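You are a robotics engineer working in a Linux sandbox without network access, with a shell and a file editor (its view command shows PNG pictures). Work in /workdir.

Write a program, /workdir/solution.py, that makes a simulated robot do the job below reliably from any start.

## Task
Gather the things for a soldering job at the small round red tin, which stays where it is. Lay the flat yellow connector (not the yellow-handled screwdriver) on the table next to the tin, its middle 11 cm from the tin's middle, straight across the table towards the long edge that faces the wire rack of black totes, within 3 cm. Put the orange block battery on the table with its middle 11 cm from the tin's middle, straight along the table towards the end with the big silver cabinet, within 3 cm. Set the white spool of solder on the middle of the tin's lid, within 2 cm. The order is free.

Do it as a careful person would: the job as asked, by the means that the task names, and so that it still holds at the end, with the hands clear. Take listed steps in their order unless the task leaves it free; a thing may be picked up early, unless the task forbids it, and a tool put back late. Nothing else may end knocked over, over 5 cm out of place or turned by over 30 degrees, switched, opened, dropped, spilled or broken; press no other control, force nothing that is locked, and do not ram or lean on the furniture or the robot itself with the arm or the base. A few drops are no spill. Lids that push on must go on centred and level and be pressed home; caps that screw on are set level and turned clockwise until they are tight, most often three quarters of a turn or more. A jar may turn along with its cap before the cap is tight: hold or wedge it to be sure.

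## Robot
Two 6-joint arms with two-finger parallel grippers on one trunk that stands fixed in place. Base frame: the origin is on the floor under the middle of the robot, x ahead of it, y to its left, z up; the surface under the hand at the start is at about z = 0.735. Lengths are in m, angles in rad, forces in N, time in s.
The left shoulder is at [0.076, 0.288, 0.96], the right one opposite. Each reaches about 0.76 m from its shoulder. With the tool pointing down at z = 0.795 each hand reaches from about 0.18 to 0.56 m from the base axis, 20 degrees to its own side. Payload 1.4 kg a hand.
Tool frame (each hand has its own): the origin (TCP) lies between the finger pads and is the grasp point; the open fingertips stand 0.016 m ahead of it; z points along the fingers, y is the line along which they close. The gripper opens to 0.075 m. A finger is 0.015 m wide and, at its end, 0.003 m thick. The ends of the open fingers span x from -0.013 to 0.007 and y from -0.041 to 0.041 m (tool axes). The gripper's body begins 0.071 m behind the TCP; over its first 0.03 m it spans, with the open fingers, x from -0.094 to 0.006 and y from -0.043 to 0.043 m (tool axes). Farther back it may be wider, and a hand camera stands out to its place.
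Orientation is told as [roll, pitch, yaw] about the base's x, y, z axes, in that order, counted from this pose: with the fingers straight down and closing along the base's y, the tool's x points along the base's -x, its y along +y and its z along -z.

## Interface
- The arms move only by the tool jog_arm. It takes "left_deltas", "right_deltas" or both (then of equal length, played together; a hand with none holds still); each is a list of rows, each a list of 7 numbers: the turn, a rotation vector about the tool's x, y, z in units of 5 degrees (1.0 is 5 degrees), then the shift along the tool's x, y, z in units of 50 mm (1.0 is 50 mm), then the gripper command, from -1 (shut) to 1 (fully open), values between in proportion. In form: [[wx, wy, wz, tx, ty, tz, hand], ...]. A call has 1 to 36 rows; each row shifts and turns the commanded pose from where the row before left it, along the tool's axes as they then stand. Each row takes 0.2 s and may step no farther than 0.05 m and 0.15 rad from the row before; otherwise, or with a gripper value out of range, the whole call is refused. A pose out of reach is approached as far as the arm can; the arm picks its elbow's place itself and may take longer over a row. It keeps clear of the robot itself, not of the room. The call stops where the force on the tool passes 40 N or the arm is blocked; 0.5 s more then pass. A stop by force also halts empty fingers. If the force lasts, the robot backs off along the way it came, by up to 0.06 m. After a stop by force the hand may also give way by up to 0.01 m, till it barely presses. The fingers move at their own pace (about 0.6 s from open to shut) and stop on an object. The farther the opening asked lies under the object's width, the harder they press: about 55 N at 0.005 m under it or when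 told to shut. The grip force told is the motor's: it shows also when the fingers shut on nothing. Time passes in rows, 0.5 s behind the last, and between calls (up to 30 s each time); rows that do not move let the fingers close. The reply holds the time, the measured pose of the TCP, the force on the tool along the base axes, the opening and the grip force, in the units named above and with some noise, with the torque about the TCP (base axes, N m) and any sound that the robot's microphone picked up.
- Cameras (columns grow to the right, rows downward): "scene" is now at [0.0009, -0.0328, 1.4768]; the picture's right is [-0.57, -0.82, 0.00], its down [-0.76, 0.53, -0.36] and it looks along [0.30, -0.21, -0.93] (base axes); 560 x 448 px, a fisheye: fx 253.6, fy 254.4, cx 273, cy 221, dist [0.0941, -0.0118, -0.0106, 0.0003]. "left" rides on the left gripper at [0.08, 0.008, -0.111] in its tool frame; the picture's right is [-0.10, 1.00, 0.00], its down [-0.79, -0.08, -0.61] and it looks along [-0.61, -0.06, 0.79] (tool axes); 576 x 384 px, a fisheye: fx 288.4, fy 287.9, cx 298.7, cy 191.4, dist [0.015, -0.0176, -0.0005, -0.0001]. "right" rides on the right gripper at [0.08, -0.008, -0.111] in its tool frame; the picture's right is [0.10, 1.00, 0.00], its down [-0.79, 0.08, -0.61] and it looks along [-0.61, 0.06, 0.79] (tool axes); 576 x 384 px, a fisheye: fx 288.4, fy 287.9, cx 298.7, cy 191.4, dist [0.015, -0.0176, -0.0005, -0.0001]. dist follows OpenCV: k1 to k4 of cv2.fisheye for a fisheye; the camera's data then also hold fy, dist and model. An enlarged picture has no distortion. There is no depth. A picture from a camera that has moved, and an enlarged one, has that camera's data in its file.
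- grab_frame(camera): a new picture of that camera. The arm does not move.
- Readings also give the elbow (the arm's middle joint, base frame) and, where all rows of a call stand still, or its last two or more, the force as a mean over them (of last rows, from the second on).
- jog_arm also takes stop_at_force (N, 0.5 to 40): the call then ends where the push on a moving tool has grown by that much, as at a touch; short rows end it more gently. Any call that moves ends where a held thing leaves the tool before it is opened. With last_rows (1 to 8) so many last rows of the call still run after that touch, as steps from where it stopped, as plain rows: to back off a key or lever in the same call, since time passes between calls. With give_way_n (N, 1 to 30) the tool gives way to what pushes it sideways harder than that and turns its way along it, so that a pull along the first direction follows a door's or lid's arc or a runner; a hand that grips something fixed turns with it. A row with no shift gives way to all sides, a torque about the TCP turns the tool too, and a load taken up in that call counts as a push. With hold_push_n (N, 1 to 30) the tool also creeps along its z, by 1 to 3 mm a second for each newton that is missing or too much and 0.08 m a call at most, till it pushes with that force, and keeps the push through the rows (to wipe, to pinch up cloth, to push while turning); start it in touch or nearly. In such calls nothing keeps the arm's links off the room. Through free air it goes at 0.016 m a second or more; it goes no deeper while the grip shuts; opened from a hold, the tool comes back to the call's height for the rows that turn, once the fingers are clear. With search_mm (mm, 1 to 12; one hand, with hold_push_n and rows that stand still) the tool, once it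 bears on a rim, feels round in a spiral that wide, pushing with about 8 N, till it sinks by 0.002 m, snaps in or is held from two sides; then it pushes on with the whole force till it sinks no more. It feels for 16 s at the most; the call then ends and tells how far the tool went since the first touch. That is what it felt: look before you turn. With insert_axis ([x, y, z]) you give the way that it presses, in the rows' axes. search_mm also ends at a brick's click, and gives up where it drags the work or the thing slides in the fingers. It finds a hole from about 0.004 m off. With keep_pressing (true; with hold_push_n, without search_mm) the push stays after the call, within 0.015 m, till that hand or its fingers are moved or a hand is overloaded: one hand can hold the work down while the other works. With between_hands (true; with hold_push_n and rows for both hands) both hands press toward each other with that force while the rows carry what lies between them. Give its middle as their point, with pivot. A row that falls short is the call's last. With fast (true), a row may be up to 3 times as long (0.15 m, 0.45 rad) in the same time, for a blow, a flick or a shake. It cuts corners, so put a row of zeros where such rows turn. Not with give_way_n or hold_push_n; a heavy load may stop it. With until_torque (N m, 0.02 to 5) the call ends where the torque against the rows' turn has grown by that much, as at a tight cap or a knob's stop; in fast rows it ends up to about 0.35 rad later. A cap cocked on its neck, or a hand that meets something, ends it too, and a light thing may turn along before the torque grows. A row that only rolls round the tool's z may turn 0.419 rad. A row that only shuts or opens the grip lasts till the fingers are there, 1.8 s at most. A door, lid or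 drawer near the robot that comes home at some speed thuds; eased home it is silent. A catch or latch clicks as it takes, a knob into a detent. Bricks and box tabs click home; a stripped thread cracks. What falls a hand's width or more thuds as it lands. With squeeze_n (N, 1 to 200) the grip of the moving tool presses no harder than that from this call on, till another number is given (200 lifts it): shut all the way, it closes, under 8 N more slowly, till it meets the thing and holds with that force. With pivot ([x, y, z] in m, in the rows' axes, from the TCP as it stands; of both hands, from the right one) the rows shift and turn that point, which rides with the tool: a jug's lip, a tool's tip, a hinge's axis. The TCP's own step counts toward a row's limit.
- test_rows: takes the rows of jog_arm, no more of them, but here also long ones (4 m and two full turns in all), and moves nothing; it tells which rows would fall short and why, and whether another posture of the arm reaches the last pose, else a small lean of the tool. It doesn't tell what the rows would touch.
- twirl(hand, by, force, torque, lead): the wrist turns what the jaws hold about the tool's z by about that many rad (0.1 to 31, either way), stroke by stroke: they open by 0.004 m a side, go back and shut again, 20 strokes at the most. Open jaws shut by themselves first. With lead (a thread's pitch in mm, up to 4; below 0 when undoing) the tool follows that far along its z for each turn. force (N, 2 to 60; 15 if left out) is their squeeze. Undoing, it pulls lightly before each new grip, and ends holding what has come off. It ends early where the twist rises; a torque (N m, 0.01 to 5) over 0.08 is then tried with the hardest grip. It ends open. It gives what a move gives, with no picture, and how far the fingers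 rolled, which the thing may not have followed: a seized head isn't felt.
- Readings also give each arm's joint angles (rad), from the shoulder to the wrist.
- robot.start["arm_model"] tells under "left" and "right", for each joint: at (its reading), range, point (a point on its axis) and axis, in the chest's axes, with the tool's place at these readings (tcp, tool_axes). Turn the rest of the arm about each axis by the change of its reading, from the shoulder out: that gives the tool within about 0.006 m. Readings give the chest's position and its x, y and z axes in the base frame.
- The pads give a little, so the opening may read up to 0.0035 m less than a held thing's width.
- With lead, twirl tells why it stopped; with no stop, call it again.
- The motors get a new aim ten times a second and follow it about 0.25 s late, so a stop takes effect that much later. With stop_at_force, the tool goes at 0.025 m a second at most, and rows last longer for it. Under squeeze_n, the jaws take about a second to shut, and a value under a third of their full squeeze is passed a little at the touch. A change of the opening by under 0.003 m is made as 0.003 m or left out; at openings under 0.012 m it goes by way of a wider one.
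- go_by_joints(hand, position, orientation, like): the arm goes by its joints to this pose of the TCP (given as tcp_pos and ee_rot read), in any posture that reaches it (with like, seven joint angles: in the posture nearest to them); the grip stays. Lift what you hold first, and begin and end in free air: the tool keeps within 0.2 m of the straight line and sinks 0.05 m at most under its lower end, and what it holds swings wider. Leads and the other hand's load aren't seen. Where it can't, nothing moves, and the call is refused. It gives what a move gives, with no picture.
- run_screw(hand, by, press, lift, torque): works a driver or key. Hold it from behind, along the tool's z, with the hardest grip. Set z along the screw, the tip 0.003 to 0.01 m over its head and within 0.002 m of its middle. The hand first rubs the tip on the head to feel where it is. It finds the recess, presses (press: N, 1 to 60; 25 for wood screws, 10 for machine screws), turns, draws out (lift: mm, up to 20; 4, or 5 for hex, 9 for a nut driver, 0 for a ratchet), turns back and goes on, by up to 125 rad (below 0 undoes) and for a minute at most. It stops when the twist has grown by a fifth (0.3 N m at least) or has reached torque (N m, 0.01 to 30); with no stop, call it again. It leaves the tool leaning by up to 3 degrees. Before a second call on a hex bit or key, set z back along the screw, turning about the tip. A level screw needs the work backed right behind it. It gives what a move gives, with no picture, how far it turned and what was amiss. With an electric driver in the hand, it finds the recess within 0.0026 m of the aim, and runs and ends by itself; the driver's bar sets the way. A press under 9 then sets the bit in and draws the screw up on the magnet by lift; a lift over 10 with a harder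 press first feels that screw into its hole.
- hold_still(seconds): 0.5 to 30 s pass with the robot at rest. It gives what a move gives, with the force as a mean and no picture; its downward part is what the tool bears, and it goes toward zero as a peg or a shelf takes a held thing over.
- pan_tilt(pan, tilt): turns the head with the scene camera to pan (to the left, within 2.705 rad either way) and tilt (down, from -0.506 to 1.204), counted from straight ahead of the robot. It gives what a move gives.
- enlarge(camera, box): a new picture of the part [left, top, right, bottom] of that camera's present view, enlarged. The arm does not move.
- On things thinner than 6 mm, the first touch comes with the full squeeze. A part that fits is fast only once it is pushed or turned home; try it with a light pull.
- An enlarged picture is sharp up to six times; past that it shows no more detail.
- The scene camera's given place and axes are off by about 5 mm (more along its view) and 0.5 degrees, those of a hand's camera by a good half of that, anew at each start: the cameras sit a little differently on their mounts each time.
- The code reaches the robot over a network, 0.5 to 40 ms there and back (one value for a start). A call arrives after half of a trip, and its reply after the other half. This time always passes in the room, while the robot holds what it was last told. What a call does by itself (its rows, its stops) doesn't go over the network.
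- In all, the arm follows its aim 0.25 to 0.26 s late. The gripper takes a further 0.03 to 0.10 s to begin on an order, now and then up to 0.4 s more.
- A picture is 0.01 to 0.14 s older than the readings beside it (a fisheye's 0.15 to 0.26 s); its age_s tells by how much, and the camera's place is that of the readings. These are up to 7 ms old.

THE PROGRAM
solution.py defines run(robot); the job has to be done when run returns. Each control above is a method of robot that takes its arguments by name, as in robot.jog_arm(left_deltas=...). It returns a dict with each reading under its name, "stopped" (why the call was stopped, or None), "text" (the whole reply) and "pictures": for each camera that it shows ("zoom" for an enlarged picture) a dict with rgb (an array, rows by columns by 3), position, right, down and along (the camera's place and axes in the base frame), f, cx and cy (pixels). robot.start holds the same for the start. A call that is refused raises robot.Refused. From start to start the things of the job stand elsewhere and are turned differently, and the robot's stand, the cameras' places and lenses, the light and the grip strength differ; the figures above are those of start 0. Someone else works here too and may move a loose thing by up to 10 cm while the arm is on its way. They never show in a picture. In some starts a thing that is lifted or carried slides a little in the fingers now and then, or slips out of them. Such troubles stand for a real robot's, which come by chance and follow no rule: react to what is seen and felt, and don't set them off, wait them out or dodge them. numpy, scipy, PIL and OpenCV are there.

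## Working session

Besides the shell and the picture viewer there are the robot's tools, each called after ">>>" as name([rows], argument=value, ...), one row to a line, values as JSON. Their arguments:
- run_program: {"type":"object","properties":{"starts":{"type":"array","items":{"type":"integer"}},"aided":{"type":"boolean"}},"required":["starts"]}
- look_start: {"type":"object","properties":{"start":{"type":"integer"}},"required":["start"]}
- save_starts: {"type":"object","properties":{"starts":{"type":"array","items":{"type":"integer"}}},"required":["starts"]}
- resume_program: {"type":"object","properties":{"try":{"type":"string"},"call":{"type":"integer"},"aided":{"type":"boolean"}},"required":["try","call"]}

Start 0 reads:
t: 0.0
left_tcp_pos: [0.3225, 0.0809, 0.9403]
left_ee_rot: [-0.01, 0.002, -0.003]
left_force: [-0.6, 0.3, -0.4]
left_ft_torque: [-0.02, -0.02, -0.02]
left_grip_width: 0.075
left_grasp_force: 0.1
left_joint angles: [0.618, 0.407, 0.0, 1.491, 1.239, 1.562, 0.613]
left_elbow: [0.1621, 0.228, 1.2021]
right_tcp_pos: [0.3413, -0.1983, 0.9392]
right_ee_rot: [0.007, 0.0, 0.0]
right_force: [-0.7, 0.3, -0.6]
right_ft_torque: [-0.01, 0.0, 0.02]
right_grip_width: 0.075
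right_grasp_force: 0.1
right_joint angles: [0.3, 0.271, 0.0, 1.679, 1.189, 1.564, 0.3]
right_elbow: [0.1461, -0.273, 1.2141]
chest position: [-0.0002, -0.0, 0.9602]
chest axes: [[1.0, -0.0002, 0.0], [0.0002, 1.0, 0.0], [0.0, 0.0, 1.0]]
head pan, tilt: [-0.609, 1.201]
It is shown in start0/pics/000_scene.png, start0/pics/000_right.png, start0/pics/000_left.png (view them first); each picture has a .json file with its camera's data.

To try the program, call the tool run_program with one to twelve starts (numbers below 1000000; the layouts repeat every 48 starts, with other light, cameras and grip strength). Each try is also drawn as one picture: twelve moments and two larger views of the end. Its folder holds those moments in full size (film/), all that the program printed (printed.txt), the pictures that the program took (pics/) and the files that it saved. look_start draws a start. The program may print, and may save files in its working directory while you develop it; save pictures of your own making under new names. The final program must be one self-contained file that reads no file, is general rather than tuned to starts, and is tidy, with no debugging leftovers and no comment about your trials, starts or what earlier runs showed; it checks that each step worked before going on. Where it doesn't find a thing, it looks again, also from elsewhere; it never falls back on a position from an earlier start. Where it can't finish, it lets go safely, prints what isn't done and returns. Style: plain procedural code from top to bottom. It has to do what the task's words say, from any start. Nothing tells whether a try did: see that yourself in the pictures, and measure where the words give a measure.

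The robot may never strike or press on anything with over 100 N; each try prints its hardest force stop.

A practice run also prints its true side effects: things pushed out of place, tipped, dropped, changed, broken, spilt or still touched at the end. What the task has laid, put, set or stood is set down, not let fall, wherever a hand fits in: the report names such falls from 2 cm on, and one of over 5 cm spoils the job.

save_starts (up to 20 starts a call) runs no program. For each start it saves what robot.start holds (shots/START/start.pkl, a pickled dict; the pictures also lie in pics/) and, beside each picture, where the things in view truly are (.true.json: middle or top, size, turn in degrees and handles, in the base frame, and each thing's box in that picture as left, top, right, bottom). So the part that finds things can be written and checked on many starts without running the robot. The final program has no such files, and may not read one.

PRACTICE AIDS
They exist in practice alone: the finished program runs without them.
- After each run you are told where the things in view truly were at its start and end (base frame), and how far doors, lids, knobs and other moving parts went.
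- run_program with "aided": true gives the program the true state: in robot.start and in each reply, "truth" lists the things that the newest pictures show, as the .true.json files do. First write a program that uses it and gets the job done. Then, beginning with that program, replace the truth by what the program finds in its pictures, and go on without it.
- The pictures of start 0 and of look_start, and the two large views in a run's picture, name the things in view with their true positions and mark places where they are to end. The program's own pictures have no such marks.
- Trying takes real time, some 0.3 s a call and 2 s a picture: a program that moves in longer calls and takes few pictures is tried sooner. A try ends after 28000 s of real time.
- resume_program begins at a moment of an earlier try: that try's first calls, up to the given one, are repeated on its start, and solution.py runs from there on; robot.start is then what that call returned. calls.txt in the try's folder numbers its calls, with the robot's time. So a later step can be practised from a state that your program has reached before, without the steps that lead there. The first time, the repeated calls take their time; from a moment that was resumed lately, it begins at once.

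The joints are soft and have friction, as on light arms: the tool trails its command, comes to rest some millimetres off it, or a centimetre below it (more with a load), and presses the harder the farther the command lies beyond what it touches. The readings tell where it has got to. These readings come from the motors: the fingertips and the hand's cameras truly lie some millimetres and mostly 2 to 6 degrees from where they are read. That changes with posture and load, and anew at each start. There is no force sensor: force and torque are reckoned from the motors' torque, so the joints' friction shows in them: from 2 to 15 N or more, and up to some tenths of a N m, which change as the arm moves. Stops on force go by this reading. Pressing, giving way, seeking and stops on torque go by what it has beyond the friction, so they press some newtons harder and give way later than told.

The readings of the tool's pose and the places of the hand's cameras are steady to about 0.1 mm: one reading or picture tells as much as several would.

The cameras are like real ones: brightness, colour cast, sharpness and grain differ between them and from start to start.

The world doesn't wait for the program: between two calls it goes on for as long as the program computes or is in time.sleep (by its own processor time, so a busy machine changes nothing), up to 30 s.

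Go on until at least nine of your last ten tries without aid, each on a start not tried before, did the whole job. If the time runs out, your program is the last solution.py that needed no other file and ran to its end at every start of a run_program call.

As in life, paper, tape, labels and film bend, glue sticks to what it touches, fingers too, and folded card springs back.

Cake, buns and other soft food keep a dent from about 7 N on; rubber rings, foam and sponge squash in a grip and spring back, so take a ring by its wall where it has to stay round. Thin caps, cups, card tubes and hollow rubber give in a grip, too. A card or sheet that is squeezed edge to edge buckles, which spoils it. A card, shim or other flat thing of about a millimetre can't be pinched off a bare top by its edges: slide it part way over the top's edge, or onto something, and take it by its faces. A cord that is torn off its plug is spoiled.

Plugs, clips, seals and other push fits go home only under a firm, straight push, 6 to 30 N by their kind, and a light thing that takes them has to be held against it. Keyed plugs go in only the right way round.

```bash
cd /workdir; ls -laR . | head -50; for f in start0/pics/*.json; do echo $f; cat $f; echo; done; nproc; free -g; python3 -c "import sys, numpy, scipy, cv2, PIL; print(sys.version, numpy.__version__, scipy.__version__, cv2.__version__, PIL.__version__)"; pip list 2>/dev/null
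```

```text
.:
total 16
drwxr-xr-x  4 agent agent 4096 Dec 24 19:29 .
drwxr-xr-x 22 root  root  4096 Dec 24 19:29 ..
drwxr-xr-x  2 agent agent 4096 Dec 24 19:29 pics
drwxr-xr-x  3 agent agent 4096 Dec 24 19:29 start0

./pics:
total 8
drwxr-xr-x 2 agent agent 4096 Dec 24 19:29 .
drwxr-xr-x 4 agent agent 4096 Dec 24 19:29 ..

./start0:
total 12
drwxr-xr-x 3 agent agent 4096 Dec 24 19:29 .
drwxr-xr-x 4 agent agent 4096 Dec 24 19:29 ..
drwxr-xr-x 2 agent agent 4096 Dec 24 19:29 pics

./start0/pics:
total 988
drwxr-xr-x 2 agent agent   4096 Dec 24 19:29 .
drwxr-xr-x 3 agent agent   4096 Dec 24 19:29 ..
-rw-r--r-- 1 agent agent    277 Jan  1  1970 000_left.json
-rw-r--r-- 1 agent agent 320641 Jan  1  1970 000_left.png
-rw-r--r-- 1 agent agent    276 Jan  1  1970 000_right.json
-rw-r--r-- 1 agent agent 308919 Jan  1  1970 000_right.png
-rw-r--r-- 1 agent agent    276 Jan  1  1970 000_scene.json
-rw-r--r-- 1 agent agent 352976 Jan  1  1970 000_scene.png
start0/pics/000_left.json
{"position": [0.2434, 0.0898, 1.0518], "right": [0.1016, 0.9948, -0.0094], "down": [0.7869, -0.0746, 0.6126], "along": [0.6087, -0.0696, -0.7903], "f": 288.4, "cx": 298.7, "cy": 191.4, "fy": 287.9, "dist": [0.015, -0.0176, -0.0005, -0.0001], "model": "fisheye", "age_s": 0.236}
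start0/pics/000_right.json
{"position": [0.2616, -0.2062, 1.0511], "right": [-0.0973, 0.9952, 0.0077], "down": [0.7861, 0.0721, 0.6139], "along": [0.6104, 0.0658, -0.7894], "f": 288.4, "cx": 298.7, "cy": 191.4, "fy": 287.9, "dist": [0.015, -0.0176, -0.0005, -0.0001], "model": "fisheye", "age_s": 0.186}
start0/pics/000_scene.json
{"position": [0.0009, -0.0328, 1.4768], "right": [-0.5727, -0.8198, 0.0], "down": [-0.7641, 0.5338, -0.3624], "along": [0.2971, -0.2075, -0.932], "f": 253.6, "cx": 273.0, "cy": 221.0, "fy": 254.4, "dist": [0.0941, -0.0118, -0.0106, 0.0003], "model": "fisheye", "age_s": 0.214}
2
               total        used        free      shared  buff/cache   available
Mem:               3           0           3           0           0           3
Swap:              0           0           0
3.13.15 (main, Aug  5 2026, 12:25:43) [GCC 15.3.0] 2.3.5 1.16.1 4.12.0 12.3.0
```

View /workdir/start0/pics/000_scene.png

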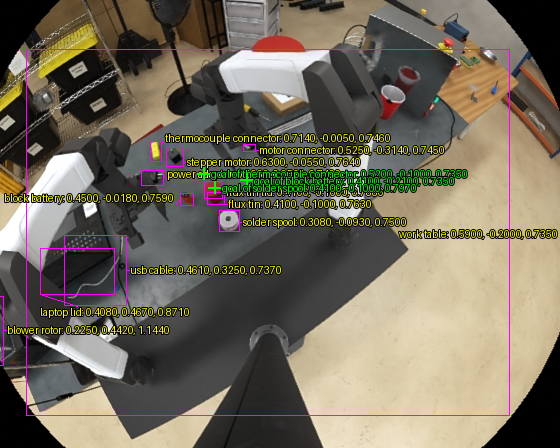

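View /workdir/start0/pics/000_right.png

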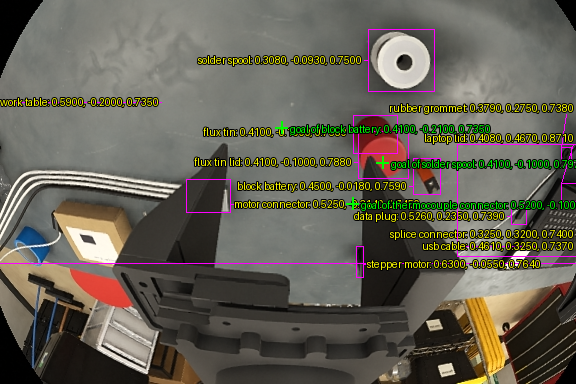

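View /workdir/start0/pics/000_left.png

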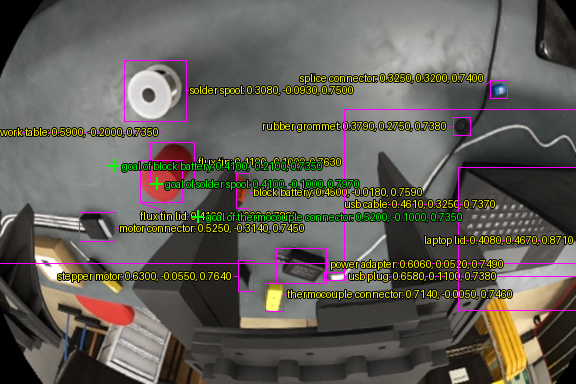

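>>> save_starts(starts=[0,1,2,3,4,5,6,7,8,9,10,11,12,13,14,15,16,17,18,19])

```text
shots/0: start.pkl, pics/000_scene.true.json, pics/000_right.true.json, pics/000_left.true.json
shots/1: start.pkl, pics/000_scene.true.json, pics/000_right.true.json, pics/000_left.true.json
shots/2: start.pkl, pics/000_scene.true.json, pics/000_right.true.json, pics/000_left.true.json
shots/3: start.pkl, pics/000_scene.true.json, pics/000_right.true.json, pics/000_left.true.json
shots/4: start.pkl, pics/000_scene.true.json, pics/000_right.true.json, pics/000_left.true.json
shots/5: start.pkl, pics/000_scene.true.json, pics/000_right.true.json, pics/000_left.true.json
shots/6: start.pkl, pics/000_scene.true.json, pics/000_right.true.json, pics/000_left.true.json
shots/7: start.pkl, pics/000_scene.true.json, pics/000_right.true.json, pics/000_left.true.json
shots/8: start.pkl, pics/000_scene.true.json, pics/000_right.true.json, pics/000_left.true.json
shots/9: start.pkl, pics/000_scene.true.json, pics/000_right.true.json, pics/000_left.true.json
shots/10: start.pkl, pics/000_scene.true.json, pics/000_right.true.json, pics/000_left.true.json
shots/11: start.pkl, pics/000_scene.true.json, pics/000_right.true.json, pics/000_left.true.json
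shots/12: start.pkl, pics/000_scene.true.json, pics/000_right.true.json, pics/000_left.true.json
shots/13: start.pkl, pics/000_scene.true.json, pics/000_right.true.json, pics/000_left.true.json
shots/14: start.pkl, pics/000_scene.true.json, pics/000_right.true.json, pics/000_left.true.json
shots/15: start.pkl, pics/000_scene.true.json, pics/000_right.true.json, pics/000_left.true.json
shots/16: start.pkl, pics/000_scene.true.json, pics/000_right.true.json, pics/000_left.true.json
shots/17: start.pkl, pics/000_scene.true.json, pics/000_right.true.json, pics/000_left.true.json
shots/18: start.pkl, pics/000_scene.true.json, pics/000_right.true.json, pics/000_left.true.json
shots/19: start.pkl, pics/000_scene.true.json, pics/000_right.true.json, pics/000_left.true.json
```

>>> look_start(start=1)

```text
t: 0.0
left_tcp_pos: [0.3016, 0.1406, 0.9692]
left_ee_rot: [-0.011, 0.0, -0.003]
left_force: [0.5, 0.4, 0.2]
left_ft_torque: [0.01, -0.01, -0.02]
left_grip_width: 0.075
left_grasp_force: 0.1
left_joint angles: [0.504, 0.206, 0.0, 1.641, 1.29, 1.562, 0.503]
left_elbow: [0.1249, 0.2638, 1.2179]
right_tcp_pos: [0.2537, -0.0925, 1.0142]
right_ee_rot: [-0.002, 0.014, 0.005]
right_force: [-1.0, 0.1, -0.8]
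right_ft_torque: [0.0, 0.01, 0.02]
right_grip_width: 0.075
right_grasp_force: 0.1
right_joint angles: [0.714, 0.187, 0.0, 1.487, 1.48, 1.564, 0.709]
right_elbow: [0.1119, -0.2552, 1.219]
chest position: [0.0, 0.0001, 0.96]
chest axes: [[1.0, -0.0002, 0.0], [0.0002, 1.0, 0.0], [0.0, 0.0, 1.0]]
head pan, tilt: [-0.136, 0.934]
pictures: runs/002_start1/pics/000_scene.png, runs/002_start1/pics/000_right.png, runs/002_start1/pics/000_left.png
```

```bash
cd /workdir; cat shots/0/pics/000_scene.true.json; echo; python3 -c "
import pickle
d=pickle.load(open('shots/0/start.pkl','rb'))
for k,v in d.items():
    if k=='pictures':
        for c,p in v.items():
            print(c,{a:(b if a!='rgb' else b.shape) for a,b in p.items()})
    else: print(k,':',v)
"; ls shots/0/pics runs/*
```

```text
{"time_s": 0.0, "things": [{"name": "thermocouple connector", "centre": [0.714, -0.005, 0.746], "size": [0.026, 0.083, 0.022], "yaw": -104.0, "tilt": 0, "foot_top_z": [0.735, 0.757], "box": [150, 141, 161, 161]}, {"name": "work table", "top": [0.59, -0.2, 0.735], "size": [2.1, 0.45], "yaw": -90.0, "box": [26, 49, 509, 415]}, {"name": "block battery", "centre": [0.45, -0.018, 0.759], "size": [0.026, 0.017, 0.048], "yaw": 42.0, "tilt": 0, "foot_top_z": [0.735, 0.783], "box": [180, 193, 193, 205]}, {"name": "solder spool", "centre": [0.308, -0.093, 0.75], "size": [0.058, 0.058, 0.031], "yaw": -155.0, "tilt": 0, "foot_top_z": [0.735, 0.766], "box": [219, 210, 239, 231]}, {"name": "flux tin lid", "centre": [0.41, -0.1, 0.788], "size": [0.055, 0.054, 0.012], "yaw": -90.0, "tilt": 0, "foot_top_z": [0.782, 0.794], "box": [204, 181, 222, 198]}, {"name": "flux tin", "centre": [0.41, -0.1, 0.763], "size": [0.05, 0.05, 0.056], "yaw": -90.0, "tilt": 0, "foot_top_z": [0.735, 0.791], "box": [207, 192, 224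, 204]}, {"name": "rubber grommet", "centre": [0.379, 0.275, 0.738], "size": [0.022, 0.022, 0.006], "yaw": -90.0, "tilt": 0, "foot_top_z": [0.735, 0.741]}, {"name": "motor connector", "centre": [0.525, -0.314, 0.745], "size": [0.062, 0.052, 0.02], "yaw": -90.0, "tilt": 0, "foot_top_z": [0.735, 0.755], "box": [243, 144, 255, 151]}, {"name": "splice connector", "centre": [0.325, 0.32, 0.74], "size": [0.018, 0.012, 0.011], "yaw": -70.0, "tilt": 0, "foot_top_z": [0.735, 0.746]}, {"name": "data plug", "centre": [0.526, 0.235, 0.739], "size": [0.014, 0.038, 0.008], "yaw": -90.0, "tilt": 0, "foot_top_z": [0.735, 0.743]}, {"name": "usb cable", "centre": [0.461, 0.325, 0.737], "corners": [[0.655, 0.127, 0.738], [0.412, 0.577, 0.738], [0.412, 0.577, 0.738], [0.655, 0.127, 0.738]], "top_z": 0.738, "box": [64, 235, 126, 305]}, {"name": "power adapter", "centre": [0.606, 0.052, 0.749], "size": [0.078, 0.042, 0.028], "yaw": 60.0, "tilt": 0, "foot_top_z": [0.735, 0.763], "box": [141, 170, 163, 185]}, {"name": "stepper motor", "centre": [0.63, -0.055, 0.764], "size": [0.035, 0.035, 0.058], "yaw": -80.0, "tilt": 0, "foot_top_z": [0.735, 0.793], "box": [166, 147, 183, 166]}, {"name": "usb plug", "centre": [0.658, 0.11, 0.738], "size": [0.034, 0.014, 0.007], "yaw": -80.0, "tilt": 0, "foot_top_z": [0.735, 0.742]}, {"name": "laptop lid", "centre": [0.408, 0.467, 0.871], "handles": [[0.373, 0.468, 0.984]], "moves": "turns", "axis": [-0.05, -1.0, 0.0], "pivot": [0.444, 0.465, 0.758], "now": 107.0, "shut_open": [0.0, 135.0], "box": [40, 248, 114, 294]}, {"name": "blower rotor", "centre": [0.225, 0.442, 1.144], "moves": "turns", "axis": [0.0, 0.0, 1.0], "pivot": [0.225, 0.442, 1.128], "now": 0.0, "shut_open": [0.0, 360.0], "box": [-32, 296, 3, 365]}]}
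stopped : None
text : t: 0.0
left_tcp_pos: [0.3225, 0.0809, 0.9403]
left_ee_rot: [-0.01, 0.002, -0.003]
left_force: [-0.6, 0.3, -0.4]
left_ft_torque: [-0.02, -0.02, -0.02]
left_grip_width: 0.075
left_grasp_force: 0.1
left_joint angles: [0.618, 0.407, 0.0, 1.491, 1.239, 1.562, 0.613]
left_elbow: [0.1621, 0.228, 1.2021]
right_tcp_pos: [0.3413, -0.1983, 0.9392]
right_ee_rot: [0.007, 0.0, 0.0]
right_force: [-0.7, 0.3, -0.6]
right_ft_torque: [-0.01, 0.0, 0.02]
right_grip_width: 0.075
right_grasp_force: 0.1
right_joint angles: [0.3, 0.271, 0.0, 1.679, 1.189, 1.564, 0.3]
right_elbow: [0.1461, -0.273, 1.2141]
chest position: [-0.0002, -0.0, 0.9602]
chest axes: [[1.0, -0.0002, 0.0], [0.0002, 1.0, 0.0], [0.0, 0.0, 1.0]]
head pan, tilt: [-0.609, 1.201]
t : 0.0
left_tcp_pos : [0.3225, 0.0809, 0.9403]
left_ee_rot : [-0.01, 0.002, -0.003]
left_force : [-0.6, 0.3, -0.4]
left_ft_torque : [-0.02, -0.02, -0.02]
left_grip_width : 0.075
left_grasp_force : 0.1
left_joint angles : [0.618, 0.407, 0.0, 1.491, 1.239, 1.562, 0.613]
left_elbow : [0.1621, 0.228, 1.2021]
right_tcp_pos : [0.3413, -0.1983, 0.9392]
right_ee_rot : [0.007, 0.0, 0.0]
right_force : [-0.7, 0.3, -0.6]
right_ft_torque : [-0.01, 0.0, 0.02]
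right_grip_width : 0.075
right_grasp_force : 0.1
right_joint angles : [0.3, 0.271, 0.0, 1.679, 1.189, 1.564, 0.3]
right_elbow : [0.1461, -0.273, 1.2141]
chest position : [-0.0002, -0.0, 0.9602]
chest axes : [[1.0, -0.0002, 0.0], [0.0002, 1.0, 0.0], [0.0, 0.0, 1.0]]
head pan, tilt : [-0.609, 1.201]
scene {'position': array([ 9.0000e-04, -3.2800e-02,  1.4768e+00]), 'right': array([-0.5727, -0.8198,  0.    ]), 'down': array([-0.7641,  0.5338, -0.3624]), 'along': array([ 0.2971, -0.2075, -0.932 ]), 'f': 253.6, 'cx': 273.0, 'cy': 221.0, 'fy': 254.4, 'dist': array([ 0.0941, -0.0118, -0.0106,  0.0003]), 'model': 'fisheye', 'age_s': 0.214, 'rgb': (448, 560, 3)}
right {'position': array([ 0.2616, -0.2062,  1.0511]), 'right': array([-0.0973,  0.9952,  0.0077]), 'down': array([0.7861, 0.0721, 0.6139]), 'along': array([ 0.6104,  0.0658, -0.7894]), 'f': 288.4, 'cx': 298.7, 'cy': 191.4, 'fy': 287.9, 'dist': array([ 0.015 , -0.0176, -0.0005, -0.0001]), 'model': 'fisheye', 'age_s': 0.186, 'rgb': (384, 576, 3)}
left {'position': array([0.2434, 0.0898, 1.0518]), 'right': array([ 0.1016,  0.9948, -0.0094]), 'down': array([ 0.7869, -0.0746,  0.6126]), 'along': array([ 0.6087, -0.0696, -0.7903]), 'f': 288.4, 'cx': 298.7, 'cy': 191.4, 'fy': 287.9, 'dist': array([ 0.015 , -0.0176, -0.0005, -0.0001]), 'model': 'fisheye', 'age_s': 0.236, 'rgb': (384, 576, 3)}
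arm_model : {'left': {'at': [0.61732, 0.40666, 0.0, 1.49121, 1.23883, 1.56224, 0.61331], 'range': [[-2.58309, 3.01942], [-1.53589, 2.05949], [0.0, 0.0], [0.03491, 3.05433], [-1.53589, 1.53589], [0.03491, 3.10669], [-2.05949, 2.05949]], 'point': [[0.06, 0.3, -0.0409], [0.0763, 0.2884, 0.0], [0.0763, 0.2884, 0.0], [0.1615, 0.2279, 0.2425], [0.3664, 0.0825, 0.2205], [0.3989, 0.0594, 0.1467], [0.3666, 0.082, 0.1112]], 'axis': [[0.0, 0.0, -1.0], [0.5789, 0.8154, 0.0], [0.0, 0.0, 0.0], [0.5789, 0.8154, 0.0], [0.5789, 0.8154, 0.0], [0.8154, -0.5789, 0.0048], [0.001, 0.0097, 1.0]], 'slides': [False, False, False, False, False, False, False], 'tcp': [0.3225, 0.0809, -0.0197], 'tool_axes': [[-1.0, 0.004, 0.0009], [0.004, 0.9999, -0.0097], [-0.001, -0.0097, -1.0]]}, 'right': {'at': [0.30072, 0.26983, 0.0, 1.6797, 1.18909, 1.56364, 0.30072], 'range': [[-2.58309, 3.01942], [-1.53589, 2.05949], [0.0, 0.0], [0.03491, 3.05433], [-1.53589, 1.53589], [0.03491, 3.10669], [-2.05949, 2.05949]], 'point': [[0.06, -0.3, -0.0409], [0.0791, -0.2941, 0.0], [0.0791, -0.2941, 0.0], [0.1463, -0.2732, 0.2544], [0.3849, -0.1992, 0.2196], [0.4229, -0.1875, 0.1457], [0.3852, -0.1989, 0.1103]], 'axis': [[0.0, 0.0, 1.0], [-0.2962, 0.9551, 0.0], [0.0, 0.0, 0.0], [-0.2962, 0.9551, 0.0], [-0.2962, 0.9551, 0.0], [-0.9551, -0.2962, -0.0029], [0.0007, 0.0077, -1.0]], 'slides': [False, False, False, False, False, False, False], 'tcp': [0.3413, -0.1979, -0.0207], 'tool_axes': [[-1.0, -0.0001, -0.0007], [-0.0001, 1.0, 0.0077], [0.0007, 0.0077, -1.0]]}}
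runs/002_start1:
pics

shots/0/pics:
000_left.json
000_left.png
000_left.true.json
000_right.json
000_right.png
000_right.true.json
000_scene.json
000_scene.png
000_scene.true.json
```

>>> save_starts(starts=[20,21,22,23,24,25,26,27,28,29,30,31,32,33,34,35])

```text
shots/20: start.pkl, pics/000_scene.true.json, pics/000_right.true.json, pics/000_left.true.json
shots/21: start.pkl, pics/000_scene.true.json, pics/000_right.true.json, pics/000_left.true.json
shots/22: start.pkl, pics/000_scene.true.json, pics/000_right.true.json, pics/000_left.true.json
shots/23: start.pkl, pics/000_scene.true.json, pics/000_right.true.json, pics/000_left.true.json
shots/24: start.pkl, pics/000_scene.true.json, pics/000_right.true.json, pics/000_left.true.json
shots/25: start.pkl, pics/000_scene.true.json, pics/000_right.true.json, pics/000_left.true.json
shots/26: start.pkl, pics/000_scene.true.json, pics/000_right.true.json, pics/000_left.true.json
shots/27: start.pkl, pics/000_scene.true.json, pics/000_right.true.json, pics/000_left.true.json
shots/28: start.pkl, pics/000_scene.true.json, pics/000_right.true.json, pics/000_left.true.json
shots/29: start.pkl, pics/000_scene.true.json, pics/000_right.true.json, pics/000_left.true.json
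shots/30: start.pkl, pics/000_scene.true.json, pics/000_right.true.json, pics/000_left.true.json
shots/31: start.pkl, pics/000_scene.true.json, pics/000_right.true.json, pics/000_left.true.json
shots/32: start.pkl, pics/000_scene.true.json, pics/000_right.true.json, pics/000_left.true.json
shots/33: start.pkl, pics/000_scene.true.json, pics/000_right.true.json, pics/000_left.true.json
shots/34: start.pkl, pics/000_scene.true.json, pics/000_right.true.json, pics/000_left.true.json
shots/35: start.pkl, pics/000_scene.true.json, pics/000_right.true.json, pics/000_left.true.json
```

View /workdir/runs/002_start1/pics/000_scene.png

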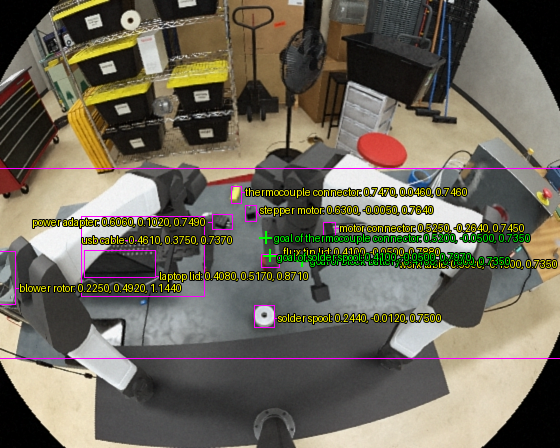

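```bash
cd /workdir; cat > tab.py <<'E'
import json,pickle,glob,numpy as np
def truth(s):
    T={}
    for c in ['scene','left','right']:
        for t in json.load(open(f'shots/{s}/pics/000_{c}.true.json'))['things']:
            T.setdefault(t['name'],t)
    return T
if __name__=='__main__':
    names=set()
    for s in range(36):
        T=truth(s); names|=set(T)
        d=pickle.load(open(f'shots/{s}/start.pkl','rb'))
        o=f'{s:2d} '
        for n in ['work table','flux tin','thermocouple connector','block battery','solder spool','stepper motor','power adapter']:
            t=T.get(n)
            if t is None: o+=f'| {n[:4]} none ';continue
            c=t.get('centre',t.get('top'))
            o+=f"| {n[:4]} {c[0]:.3f} {c[1]:6.3f} {c[2]:.3f} {t['yaw']:5.0f} "
        print(o)
    print(names)
    for s in range(36):
        T=truth(s)
        d=pickle.load(open(f'shots/{s}/start.pkl','rb'))
        print(s,d['left_tcp_pos'],d['left_ee_rot'],d['right_tcp_pos'],d['right_ee_rot'],d['head pan, tilt'],[T[n]['size'] for n in ['flux tin','thermocouple connector','block battery','solder spool'] if n in T])
E
python3 tab.py
```

```text
 0 | work 0.590 -0.200 0.735   -90 | flux 0.410 -0.100 0.763   -90 | ther 0.714 -0.005 0.746  -104 | bloc 0.450 -0.018 0.759    42 | sold 0.308 -0.093 0.750  -155 | step 0.630 -0.055 0.764   -80 | powe 0.606  0.052 0.749    60 
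 1 | work 0.590 -0.150 0.735   -90 | flux 0.410 -0.050 0.763   -90 | ther 0.747  0.046 0.746  -104 | bloc 0.418  0.155 0.759  -173 | sold 0.244 -0.012 0.750   142 | step 0.630 -0.005 0.764   -80 | powe 0.606  0.102 0.749    60 
 2 | work 0.590 -0.100 0.735   -90 | flux 0.410  0.000 0.763   -90 | ther 0.723  0.197 0.746  -104 | bloc 0.457  0.195 0.759  -137 | sold 0.182 -0.064 0.750   -10 | step 0.630  0.045 0.764   -80 | powe 0.606  0.152 0.749    60 
 3 | work 0.590 -0.100 0.735   -90 | flux 0.410  0.000 0.763   -90 | ther 0.731  0.093 0.746  -104 | bloc 0.369  0.072 0.759  -110 | sold 0.276 -0.076 0.750  -142 | step 0.630  0.045 0.764   -80 | powe 0.606  0.152 0.749    60 
 4 | work 0.590 -0.200 0.735   -90 | flux 0.410 -0.100 0.763   -90 | ther 0.720 -0.038 0.746  -104 | bloc 0.378  0.054 0.759   -69 | sold 0.310 -0.133 0.750  -164 | step 0.630 -0.055 0.764   -80 | powe 0.606  0.052 0.749    60 
 5 | work 0.559  0.276 0.735   -45 | flux 0.361  0.219 0.763   -45 | ther 0.523  0.549 0.746   -59 | bloc 0.252  0.290 0.759  -155 | sold 0.330  0.121 0.750    50 | step 0.484  0.407 0.764   -35 | powe 0.391  0.465 0.749   105 
 6 | work 0.590 -0.200 0.735   -90 | flux 0.410 -0.100 0.763   -90 | ther 0.713 -0.055 0.746  -104 | bloc 0.372  0.074 0.759   117 | sold 0.214 -0.178 0.750   102 | step 0.630 -0.055 0.764   -80 | powe 0.606  0.052 0.749    60 
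 7 | work 0.523  0.311 0.735   -45 | flux 0.325  0.255 0.763   -45 | ther 0.491  0.586 0.746   -59 | bloc 0.235  0.294 0.759   -79 | sold 0.272  0.052 0.750   175 | step 0.449  0.442 0.764   -35 | powe 0.356  0.500 0.749   105 
 8 | work 0.594  0.311 0.735   -45 | flux 0.396  0.255 0.763   -45 | ther 0.515  0.613 0.746   -59 | bloc 0.366  0.345 0.759   -73 | sold 0.441  0.082 0.750    79 | step 0.520  0.442 0.764   -35 | powe 0.426  0.501 0.749   105 
 9 | work 0.559  0.276 0.735   -45 | flux 0.361  0.219 0.763   -45 | ther 0.529  0.553 0.746   -59 | bloc 0.294  0.252 0.759  -137 | sold 0.362  0.030 0.750   154 | step none | powe 0.391  0.465 0.749   105 
10 | work 0.590 -0.150 0.735   -90 | flux 0.410 -0.050 0.763   -90 | ther 0.714 -0.014 0.746  -104 | bloc 0.372  0.121 0.759   -66 | sold 0.252 -0.073 0.750    20 | step 0.630 -0.005 0.764   -80 | powe 0.606  0.102 0.749    60 
11 | work 0.523  0.382 0.735   -45 | flux 0.325  0.325 0.763   -45 | ther 0.465  0.654 0.746   -59 | bloc 0.224  0.422 0.759    68 | sold 0.250  0.100 0.750   -80 | step 0.449  0.513 0.764   -35 | powe 0.356  0.571 0.749   105 
12 | work 0.590 -0.150 0.735   -90 | flux 0.410 -0.050 0.763   -90 | ther 0.715  0.004 0.746  -104 | bloc 0.527  0.039 0.759   162 | sold 0.279 -0.077 0.750     9 | step 0.630 -0.005 0.764   -80 | powe 0.606  0.102 0.749    60 
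13 | work 0.735  0.240 0.735   -45 | flux none | ther 0.690  0.518 0.746   -59 | bloc 0.487  0.210 0.759   -61 | sold 0.429 -0.066 0.750  -140 | step none | powe none 
14 | work 0.590 -0.150 0.735   -90 | flux 0.410 -0.050 0.763   -90 | ther 0.707  0.011 0.746  -104 | bloc 0.363  0.144 0.759   168 | sold 0.297 -0.246 0.750   -11 | step 0.630 -0.005 0.764   -80 | powe 0.606  0.102 0.749    60 
15 | work 0.590 -0.150 0.735   -90 | flux 0.410 -0.050 0.763   -90 | ther 0.745  0.104 0.746  -104 | bloc 0.424  0.095 0.759  -173 | sold 0.400 -0.224 0.750   159 | step 0.630 -0.005 0.764   -80 | powe 0.606  0.102 0.749    60 
16 | work 0.559  0.276 0.735   -45 | flux 0.361  0.219 0.763   -45 | ther 0.544  0.541 0.746   -59 | bloc 0.235  0.269 0.759    73 | sold 0.421 -0.037 0.750    24 | step none | powe 0.391  0.465 0.749   105 
17 | work 0.590 -0.200 0.735   -90 | flux 0.410 -0.100 0.763   -90 | ther 0.723 -0.004 0.746  -104 | bloc 0.536  0.095 0.759     3 | sold 0.287 -0.318 0.750  -158 | step 0.630 -0.055 0.764   -80 | powe 0.606  0.052 0.749    60 
18 | work 0.590 -0.100 0.735   -90 | flux 0.410  0.000 0.763   -90 | ther 0.752  0.095 0.746  -104 | bloc 0.470  0.123 0.759   -94 | sold 0.192 -0.049 0.750   -87 | step none | powe none 
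19 | work 0.594  0.311 0.735   -45 | flux 0.396  0.255 0.763   -45 | ther 0.563  0.552 0.746   -59 | bloc 0.356  0.402 0.759   -23 | sold 0.271  0.181 0.750   124 | step none | powe 0.426  0.501 0.749   105 
20 | work 0.590 -0.200 0.735   -90 | flux 0.410 -0.100 0.763   -90 | ther 0.718  0.033 0.746  -104 | bloc 0.379  0.089 0.759   -32 | sold 0.189 -0.229 0.750    46 | step 0.630 -0.055 0.764   -80 | powe 0.606  0.052 0.749    60 
21 | work 0.590 -0.150 0.735   -90 | flux 0.410 -0.050 0.763   -90 | ther 0.763  0.088 0.746  -104 | bloc 0.468  0.024 0.759  -160 | sold 0.355 -0.245 0.750  -107 | step 0.630 -0.005 0.764   -80 | powe 0.606  0.102 0.749    60 
22 | work 0.590 -0.200 0.735   -90 | flux 0.410 -0.100 0.763   -90 | ther none | bloc 0.465  0.050 0.759   121 | sold 0.245 -0.331 0.750    57 | step 0.630 -0.055 0.764   -80 | powe 0.606  0.052 0.749    60 
23 | work 0.594  0.311 0.735   -45 | flux 0.396  0.255 0.763   -45 | ther 0.583  0.559 0.746   -59 | bloc 0.299  0.438 0.759    16 | sold 0.392  0.038 0.750  -125 | step 0.520  0.442 0.764   -35 | powe 0.427  0.500 0.749   105 
24 | work 0.559  0.276 0.735   -45 | flux 0.361  0.219 0.763   -45 | ther 0.407  0.367 0.746   -59 | bloc 0.252  0.285 0.759    64 | sold 0.233  0.040 0.750    56 | step 0.484  0.407 0.764   -35 | powe 0.391  0.465 0.749   105 
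25 | work 0.523  0.311 0.735   -45 | flux 0.325  0.255 0.763   -45 | ther 0.518  0.539 0.746   -59 | bloc 0.235  0.282 0.759   143 | sold 0.448  0.094 0.750  -158 | step 0.449  0.442 0.764   -35 | powe 0.356  0.500 0.749   105 
26 | work 0.594  0.311 0.735   -45 | flux 0.396  0.255 0.763   -45 | ther 0.608  0.556 0.746   -59 | bloc 0.405  0.421 0.759    -2 | sold 0.438  0.000 0.750   -60 | step 0.520  0.442 0.764   -35 | powe 0.427  0.500 0.749   105 
27 | work 0.590 -0.150 0.735   -90 | flux 0.410 -0.050 0.763   -90 | ther 0.714  0.058 0.746  -104 | bloc 0.525  0.140 0.759   135 | sold 0.377 -0.234 0.750  -136 | step 0.630 -0.005 0.764   -80 | powe 0.606  0.102 0.749    60 
28 | work 0.590 -0.200 0.735   -90 | flux 0.410 -0.100 0.763   -90 | ther 0.712 -0.041 0.746  -104 | bloc 0.494  0.051 0.759    32 | sold 0.274 -0.194 0.750    74 | step 0.630 -0.055 0.764   -80 | powe 0.606  0.052 0.749    60 
29 | work 0.590 -0.150 0.735   -90 | flux 0.410 -0.050 0.763   -90 | ther 0.729  0.008 0.746  -104 | bloc 0.453  0.067 0.759   -43 | sold 0.258 -0.057 0.750  -129 | step 0.630 -0.005 0.764   -80 | powe 0.606  0.102 0.749    60 
30 | work 0.559  0.346 0.735   -45 | flux 0.361  0.290 0.763   -45 | ther 0.560  0.573 0.746   -59 | bloc 0.185  0.393 0.759    28 | sold 0.294  0.130 0.750   123 | step 0.484  0.477 0.764   -35 | powe 0.391  0.536 0.749   105 
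31 | work 0.523  0.311 0.735   -45 | flux 0.325  0.255 0.763   -45 | ther 0.489  0.575 0.746   -59 | bloc 0.225  0.427 0.759   -66 | sold 0.268  0.076 0.750   -39 | step 0.449  0.442 0.764   -35 | powe 0.356  0.500 0.749   105 
32 | work 0.590 -0.200 0.735   -90 | flux 0.410 -0.100 0.763   -90 | ther 0.716  0.022 0.746  -104 | bloc 0.527  0.021 0.759    85 | sold 0.280 -0.131 0.750   155 | step none | powe none 
33 | work 0.410  0.150 0.735    90 | flux 0.590  0.050 0.763    90 | ther 0.226 -0.030 0.746    76 | bloc 0.623 -0.089 0.759   148 | sold 0.636  0.242 0.750    69 | step 0.370  0.005 0.764   100 | powe 0.395 -0.102 0.749  -120 
34 | work 0.523  0.311 0.735   -45 | flux 0.325  0.255 0.763   -45 | ther 0.518  0.588 0.746   -59 | bloc 0.252  0.403 0.759   -17 | sold 0.422  0.055 0.750   179 | step 0.449  0.442 0.764   -35 | powe 0.356  0.501 0.749   105 
35 | work 0.590 -0.150 0.735   -90 | flux 0.410 -0.050 0.763   -90 | ther 0.764  0.099 0.746  -104 | bloc 0.370  0.081 0.759   -73 | sold 0.262 -0.227 0.750    34 | step 0.630 -0.005 0.764   -80 | powe 0.606  0.102 0.749    60 
{'laptop', 'thermocouple connector', 'data plug', 'usb cable', 'regulator lead', 'rubber grommet', 'motor connector', 'blower rotor', 'splice connector', 'inline regulator', 'blower stand', 'work table', 'solder spool', 'usb plug', 'flux tin lid', 'flux tin', 'power adapter', 'laptop power button', 'carton lid', 'block battery', 'stepper motor', 'laptop lid', 'screwdriver', 'blower lead', 'small carton'}
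0 [0.3225, 0.0809, 0.9403] [-0.01, 0.002, -0.003] [0.3413, -0.1983, 0.9392] [0.007, 0.0, 0.0] [-0.609, 1.201] [[0.05, 0.05, 0.056], [0.026, 0.083, 0.022], [0.026, 0.017, 0.048], [0.058, 0.058, 0.031]]
1 [0.3016, 0.1406, 0.9692] [-0.011, 0.0, -0.003] [0.2537, -0.0925, 1.0142] [-0.002, 0.014, 0.005] [-0.136, 0.934] [[0.05, 0.05, 0.056], [0.026, 0.083, 0.022], [0.026, 0.017, 0.048], [0.058, 0.058, 0.031]]
2 [0.3545, 0.1758, 0.9398] [0.003, -0.007, -0.004] [0.2589, -0.0873, 1.0091] [-0.002, -0.003, 0.004] [0.089, 0.983] [[0.05, 0.05, 0.056], [0.026, 0.083, 0.022], [0.026, 0.017, 0.048], [0.058, 0.058, 0.031]]
3 [0.3562, 0.1671, 0.9396] [-0.004, 0.003, -0.002] [0.3134, -0.1134, 0.9615] [0.014, -0.005, 0.002] [0.058, 0.993] [[0.05, 0.05, 0.056], [0.026, 0.083, 0.022], [0.026, 0.017, 0.048], [0.058, 0.058, 0.031]]
4 [0.3209, 0.098, 0.94] [0.0, -0.009, 0.0] [0.3274, -0.2191, 0.9391] [0.005, 0.002, 0.0] [-0.38, 1.201] [[0.05, 0.05, 0.056], [0.026, 0.083, 0.022], [0.026, 0.017, 0.048], [0.058, 0.058, 0.031]]
5 [0.1857, 0.6283, 0.9408] [0.012, 0.009, 0.0] [0.2705, 0.0229, 0.9402] [0.009, 0.005, 0.005] [0.339, 0.749] [[0.05, 0.05, 0.056], [0.026, 0.083, 0.022], [0.026, 0.017, 0.048], [0.058, 0.058, 0.031]]
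6 [0.3258, 0.0796, 0.9401] [0.0, -0.009, -0.002] [0.3934, -0.2787, 0.9444] [0.009, -0.009, 0.002] [-0.124, 0.85] [[0.05, 0.05, 0.056], [0.026, 0.083, 0.022], [0.026, 0.017, 0.048], [0.058, 0.058, 0.031]]
7 [0.1597, 0.5478, 0.9899] [0.0, -0.003, 0.001] [0.2715, 0.0052, 0.9401] [0.007, 0.004, 0.005] [0.929, 0.859] [[0.05, 0.05, 0.056], [0.026, 0.083, 0.022], [0.026, 0.017, 0.048], [0.058, 0.058, 0.031]]
8 [0.1582, 0.5469, 0.9683] [0.007, 0.009, 0.004] [0.2706, 0.0243, 0.9402] [0.007, 0.003, 0.004] [0.988, 0.684] [[0.05, 0.05, 0.056], [0.026, 0.083, 0.022], [0.026, 0.017, 0.048], [0.058, 0.058, 0.031]]
9 [0.1597, 0.5429, 0.9801] [0.007, 0.005, 0.002] [0.2705, 0.0333, 0.94] [0.005, 0.002, 0.003] [0.681, 0.724] [[0.05, 0.05, 0.056], [0.026, 0.083, 0.022], [0.026, 0.017, 0.048], [0.058, 0.058, 0.031]]
10 [0.3077, 0.1324, 0.9774] [0.0, -0.007, -0.003] [0.3566, -0.1682, 0.9397] [0.007, -0.002, 0.0] [0.288, 1.161] [[0.05, 0.05, 0.056], [0.026, 0.083, 0.022], [0.026, 0.017, 0.048], [0.058, 0.058, 0.031]]
11 [0.1857, 0.6313, 0.9414] [0.012, 0.004, 0.003] [0.2711, 0.0201, 0.9653] [-0.012, 0.002, 0.004] [0.487, 1.15] [[0.05, 0.05, 0.056], [0.026, 0.083, 0.022], [0.026, 0.017, 0.048], [0.058, 0.058, 0.031]]
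12 [0.3199, 0.0921, 0.9403] [-0.01, 0.0, -0.004] [0.3447, -0.1863, 0.9393] [0.002, 0.014, 0.0] [-0.754, 0.864] [[0.05, 0.05, 0.056], [0.026, 0.083, 0.022], [0.026, 0.017, 0.048], [0.058, 0.058, 0.031]]
13 [0.1957, 0.5202, 1.0158] [0.002, -0.003, 0.001] [0.2707, -0.0347, 0.9395] [0.0, -0.005, 0.002] [-0.075, 0.955] [[0.026, 0.083, 0.022], [0.026, 0.017, 0.048], [0.058, 0.058, 0.031]]
14 [0.324, 0.074, 0.9408] [-0.009, 0.002, -0.005] [0.3364, -0.2056, 0.9392] [0.007, 0.0, -0.002] [0.178, 0.702] [[0.05, 0.05, 0.056], [0.026, 0.083, 0.022], [0.026, 0.017, 0.048], [0.058, 0.058, 0.031]]
15 [0.2587, 0.0847, 0.9965] [-0.009, 0.002, -0.003] [0.2966, -0.1524, 0.991] [0.005, 0.004, -0.002] [-0.625, 1.143] [[0.05, 0.05, 0.056], [0.026, 0.083, 0.022], [0.026, 0.017, 0.048], [0.058, 0.058, 0.031]]
16 [0.1586, 0.5459, 0.9915] [0.007, 0.007, 0.003] [0.2692, 0.039, 0.9611] [0.005, 0.003, 0.005] [-0.127, 1.201] [[0.05, 0.05, 0.056], [0.026, 0.083, 0.022], [0.026, 0.017, 0.048], [0.058, 0.058, 0.031]]
17 [0.2702, 0.045, 0.9403] [-0.002, -0.009, -0.003] [0.3907, -0.2905, 0.9394] [0.007, -0.002, -0.002] [0.112, 1.096] [[0.05, 0.05, 0.056], [0.026, 0.083, 0.022], [0.026, 0.017, 0.048], [0.058, 0.058, 0.031]]
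18 [0.2587, 0.4671, 1.008] [0.011, 0.002, 0.002] [0.3617, -0.1569, 0.94] [0.009, -0.004, 0.003] [-0.049, 1.201] [[0.05, 0.05, 0.056], [0.026, 0.083, 0.022], [0.026, 0.017, 0.048], [0.058, 0.058, 0.031]]
19 [0.1574, 0.5381, 0.9905] [0.01, 0.003, 0.005] [0.2715, 0.0186, 0.9391] [-0.01, -0.004, 0.005] [0.375, 0.733] [[0.05, 0.05, 0.056], [0.026, 0.083, 0.022], [0.026, 0.017, 0.048], [0.058, 0.058, 0.031]]
20 [0.3291, 0.0666, 0.9403] [-0.002, -0.01, 0.0] [0.3197, -0.2305, 0.9992] [0.007, 0.0, 0.0] [-0.34, 1.091] [[0.05, 0.05, 0.056], [0.026, 0.083, 0.022], [0.026, 0.017, 0.048], [0.058, 0.058, 0.031]]
21 [0.3697, 0.1361, 0.9399] [-0.007, -0.002, -0.003] [0.2808, -0.1798, 0.9967] [0.005, 0.002, 0.0] [0.246, 1.129] [[0.05, 0.05, 0.056], [0.026, 0.083, 0.022], [0.026, 0.017, 0.048], [0.058, 0.058, 0.031]]
22 [0.2726, 0.0228, 0.9398] [0.002, -0.007, -0.004] [0.2835, -0.1746, 1.023] [0.011, -0.002, 0.002] [0.117, 1.004] [[0.05, 0.05, 0.056], [0.026, 0.017, 0.048], [0.058, 0.058, 0.031]]
23 [0.3067, 0.4713, 0.9397] [0.009, -0.002, 0.005] [0.2697, 0.0325, 0.9401] [0.007, 0.003, 0.004] [-0.063, 0.796] [[0.05, 0.05, 0.056], [0.026, 0.083, 0.022], [0.026, 0.017, 0.048], [0.058, 0.058, 0.031]]
24 [0.268, 0.394, 0.9393] [0.009, 0.0, 0.0] [0.2705, 0.0226, 0.9399] [0.005, 0.005, 0.005] [0.965, 0.981] [[0.05, 0.05, 0.056], [0.026, 0.083, 0.022], [0.026, 0.017, 0.048], [0.058, 0.058, 0.031]]
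25 [0.159, 0.5461, 0.9686] [0.006, 0.007, 0.005] [0.2692, 0.0397, 0.9397] [0.007, 0.003, 0.002] [0.763, 1.201] [[0.05, 0.05, 0.056], [0.026, 0.083, 0.022], [0.026, 0.017, 0.048], [0.058, 0.058, 0.031]]
26 [0.1871, 0.6289, 0.942] [0.014, -0.002, 0.002] [0.2678, 0.0502, 0.9399] [0.002, -0.005, 0.005] [0.67, 1.049] [[0.05, 0.05, 0.056], [0.026, 0.083, 0.022], [0.026, 0.017, 0.048], [0.058, 0.058, 0.031]]
27 [0.258, 0.0849, 1.0085] [-0.009, 0.005, -0.005] [0.3257, -0.2226, 0.9392] [0.007, -0.002, -0.002] [0.351, 1.201] [[0.05, 0.05, 0.056], [0.026, 0.083, 0.022], [0.026, 0.017, 0.048], [0.058, 0.058, 0.031]]
28 [0.3207, 0.0974, 0.9399] [0.002, -0.007, -0.002] [0.2848, -0.1725, 1.0104] [0.007, 0.002, 0.003] [0.038, 0.74] [[0.05, 0.05, 0.056], [0.026, 0.083, 0.022], [0.026, 0.017, 0.048], [0.058, 0.058, 0.031]]
29 [0.3086, 0.1303, 0.9877] [0.004, -0.007, -0.002] [0.3794, -0.2168, 0.9394] [0.009, -0.007, 0.0] [-0.585, 1.028] [[0.05, 0.05, 0.056], [0.026, 0.083, 0.022], [0.026, 0.017, 0.048], [0.058, 0.058, 0.031]]
30 [0.1867, 0.6266, 0.9603] [0.007, 0.002, 0.005] [0.27, 0.0447, 0.9404] [0.004, -0.007, 0.003] [0.192, 1.201] [[0.05, 0.05, 0.056], [0.026, 0.083, 0.022], [0.026, 0.017, 0.048], [0.058, 0.058, 0.031]]
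31 [0.1857, 0.631, 0.9398] [0.011, 0.004, 0.004] [0.2701, 0.008, 0.9399] [-0.005, 0.009, 0.005] [0.283, 1.201] [[0.05, 0.05, 0.056], [0.026, 0.083, 0.022], [0.026, 0.017, 0.048], [0.058, 0.058, 0.031]]
32 [0.2854, 0.4222, 0.9688] [-0.007, 0.007, 0.002] [0.2903, -0.164, 0.9822] [0.009, 0.0, 0.0] [-0.332, 1.108] [[0.05, 0.05, 0.056], [0.026, 0.083, 0.022], [0.026, 0.017, 0.048], [0.058, 0.058, 0.031]]
33 [0.2927, 0.1617, 1.0062] [0.007, 0.002, 0.0] [0.2621, -0.0801, 0.9968] [0.002, -0.009, 0.002] [0.058, 1.201] [[0.05, 0.05, 0.056], [0.026, 0.083, 0.022], [0.026, 0.017, 0.048], [0.058, 0.058, 0.031]]
34 [0.1868, 0.6257, 0.9392] [0.01, 0.002, 0.002] [0.2736, 0.0024, 0.9393] [0.0, -0.007, 0.004] [0.634, 0.92] [[0.05, 0.05, 0.056], [0.026, 0.083, 0.022], [0.026, 0.017, 0.048], [0.058, 0.058, 0.031]]
35 [0.3218, 0.0828, 0.9403] [-0.007, 0.002, -0.005] [0.3742, -0.2435, 0.9427] [0.005, -0.002, 0.0] [-0.391, 0.84] [[0.05, 0.05, 0.056], [0.026, 0.083, 0.022], [0.026, 0.017, 0.048], [0.058, 0.058, 0.031]]
```

>>> save_starts(starts=[36,37,38,39,40,41,42,43,44,45,46,47])

```text
shots/36: start.pkl, pics/000_scene.true.json, pics/000_right.true.json, pics/000_left.true.json
shots/37: start.pkl, pics/000_scene.true.json, pics/000_right.true.json, pics/000_left.true.json
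shots/38: start.pkl, pics/000_scene.true.json, pics/000_right.true.json, pics/000_left.true.json
shots/39: start.pkl, pics/000_scene.true.json, pics/000_right.true.json, pics/000_left.true.json
shots/40: start.pkl, pics/000_scene.true.json, pics/000_right.true.json, pics/000_left.true.json
shots/41: start.pkl, pics/000_scene.true.json, pics/000_right.true.json, pics/000_left.true.json
shots/42: start.pkl, pics/000_scene.true.json, pics/000_right.true.json, pics/000_left.true.json
shots/43: start.pkl, pics/000_scene.true.json, pics/000_right.true.json, pics/000_left.true.json
shots/44: start.pkl, pics/000_scene.true.json, pics/000_right.true.json, pics/000_left.true.json
start 45: the simulator could not run this start; take another
shots/46: start.pkl, pics/000_scene.true.json, pics/000_right.true.json, pics/000_left.true.json
shots/47: start.pkl, pics/000_scene.true.json, pics/000_right.true.json, pics/000_left.true.json
```

```bash
cd /workdir; sed -i 's/range(36)/range(36,48)/' tab.py; python3 tab.py; python3 - <<'E'
import pickle,cv2,numpy as np
def mont(ims,n):
    h=max(i.shape[0] for i in ims);w=max(i.shape[1] for i in ims)
    o=np.zeros((h*((len(ims)+n-1)//n),w*n,3),np.uint8)
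    for k,i in enumerate(ims): o[k//n*h:k//n*h+i.shape[0],k%n*w:k%n*w+i.shape[1]]=i
    return o
ims=[]
for s in [0,5,13,33,2,11]:
    d=pickle.load(open(f'shots/{s}/start.pkl','rb'))
    ims.append(d['pictures']['scene']['rgb'])
cv2.imwrite('pics/m1.png',mont(ims,3)[...,::-1])
E
```

```text
36 | work 0.460  0.100 0.735    90 | flux 0.640  0.000 0.763    90 | ther 0.312 -0.072 0.746    76 | bloc 0.593 -0.176 0.759   103 | sold 0.727  0.005 0.750  -162 | step 0.420 -0.045 0.764   100 | powe 0.445 -0.152 0.749  -120 
37 | work 0.559  0.276 0.735   -45 | flux 0.361  0.219 0.763   -45 | ther 0.523  0.518 0.746   -59 | bloc 0.307  0.264 0.759  -139 | sold 0.315  0.158 0.750   -34 | step 0.484  0.407 0.764   -35 | powe 0.391  0.465 0.749   105 
38 | work 0.523  0.382 0.735   -45 | flux 0.325  0.325 0.763   -45 | ther 0.477  0.638 0.746   -59 | bloc 0.294  0.402 0.759   -54 | sold 0.223  0.233 0.750  -125 | step 0.449  0.513 0.764   -35 | powe 0.356  0.571 0.749   105 
39 | work 0.559  0.346 0.735   -45 | flux 0.361  0.290 0.763   -45 | ther 0.542  0.578 0.746   -59 | bloc 0.303  0.528 0.759    86 | sold 0.278  0.101 0.750  -143 | step 0.484  0.477 0.764   -35 | powe 0.391  0.536 0.749   105 
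40 | work 0.590 -0.200 0.735   -90 | flux 0.410 -0.100 0.763   -90 | ther none | bloc 0.456  0.056 0.759    -3 | sold 0.325 -0.331 0.750   166 | step 0.630 -0.055 0.764   -80 | powe 0.606  0.052 0.749    60 
41 | work 0.559  0.276 0.735   -45 | flux 0.361  0.219 0.763   -45 | ther 0.563  0.539 0.746   -59 | bloc 0.414  0.371 0.759    83 | sold 0.417 -0.040 0.750   133 | step none | powe 0.391  0.465 0.749   105 
42 | work 0.590 -0.150 0.735   -90 | flux 0.410 -0.050 0.763   -90 | ther 0.738  0.120 0.746  -104 | bloc 0.416  0.151 0.759  -118 | sold 0.233 -0.057 0.750   -95 | step 0.630 -0.005 0.764   -80 | powe 0.606  0.102 0.749    60 
43 | work 0.590 -0.100 0.735   -90 | flux 0.410  0.000 0.763   -90 | ther 0.701  0.115 0.746  -104 | bloc 0.461  0.113 0.759  -155 | sold 0.371 -0.185 0.750   177 | step none | powe none 
44 | work 0.559  0.276 0.735   -45 | flux 0.361  0.219 0.763   -45 | ther 0.492  0.507 0.746   -59 | bloc 0.266  0.348 0.759   -47 | sold 0.250 -0.018 0.750    66 | step 0.484  0.407 0.764   -35 | powe 0.391  0.465 0.749   105 Traceback (most recent call last):
  File "/workdir/tab.py", line 11, in <module>
    T=truth(s); names|=set(T)
  File "/workdir/tab.py", line 5, in truth
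    for t in json.load(open(f'shots/{s}/pics/000_{c}.true.json'))['things']:
                       ~~~~^^^^^^^^^^^^^^^^^^^^^^^^^^^^^^^^^^^^^
FileNotFoundError: [Errno 2] No such file or directory: 'shots/45/pics/000_scene.true.json'
```

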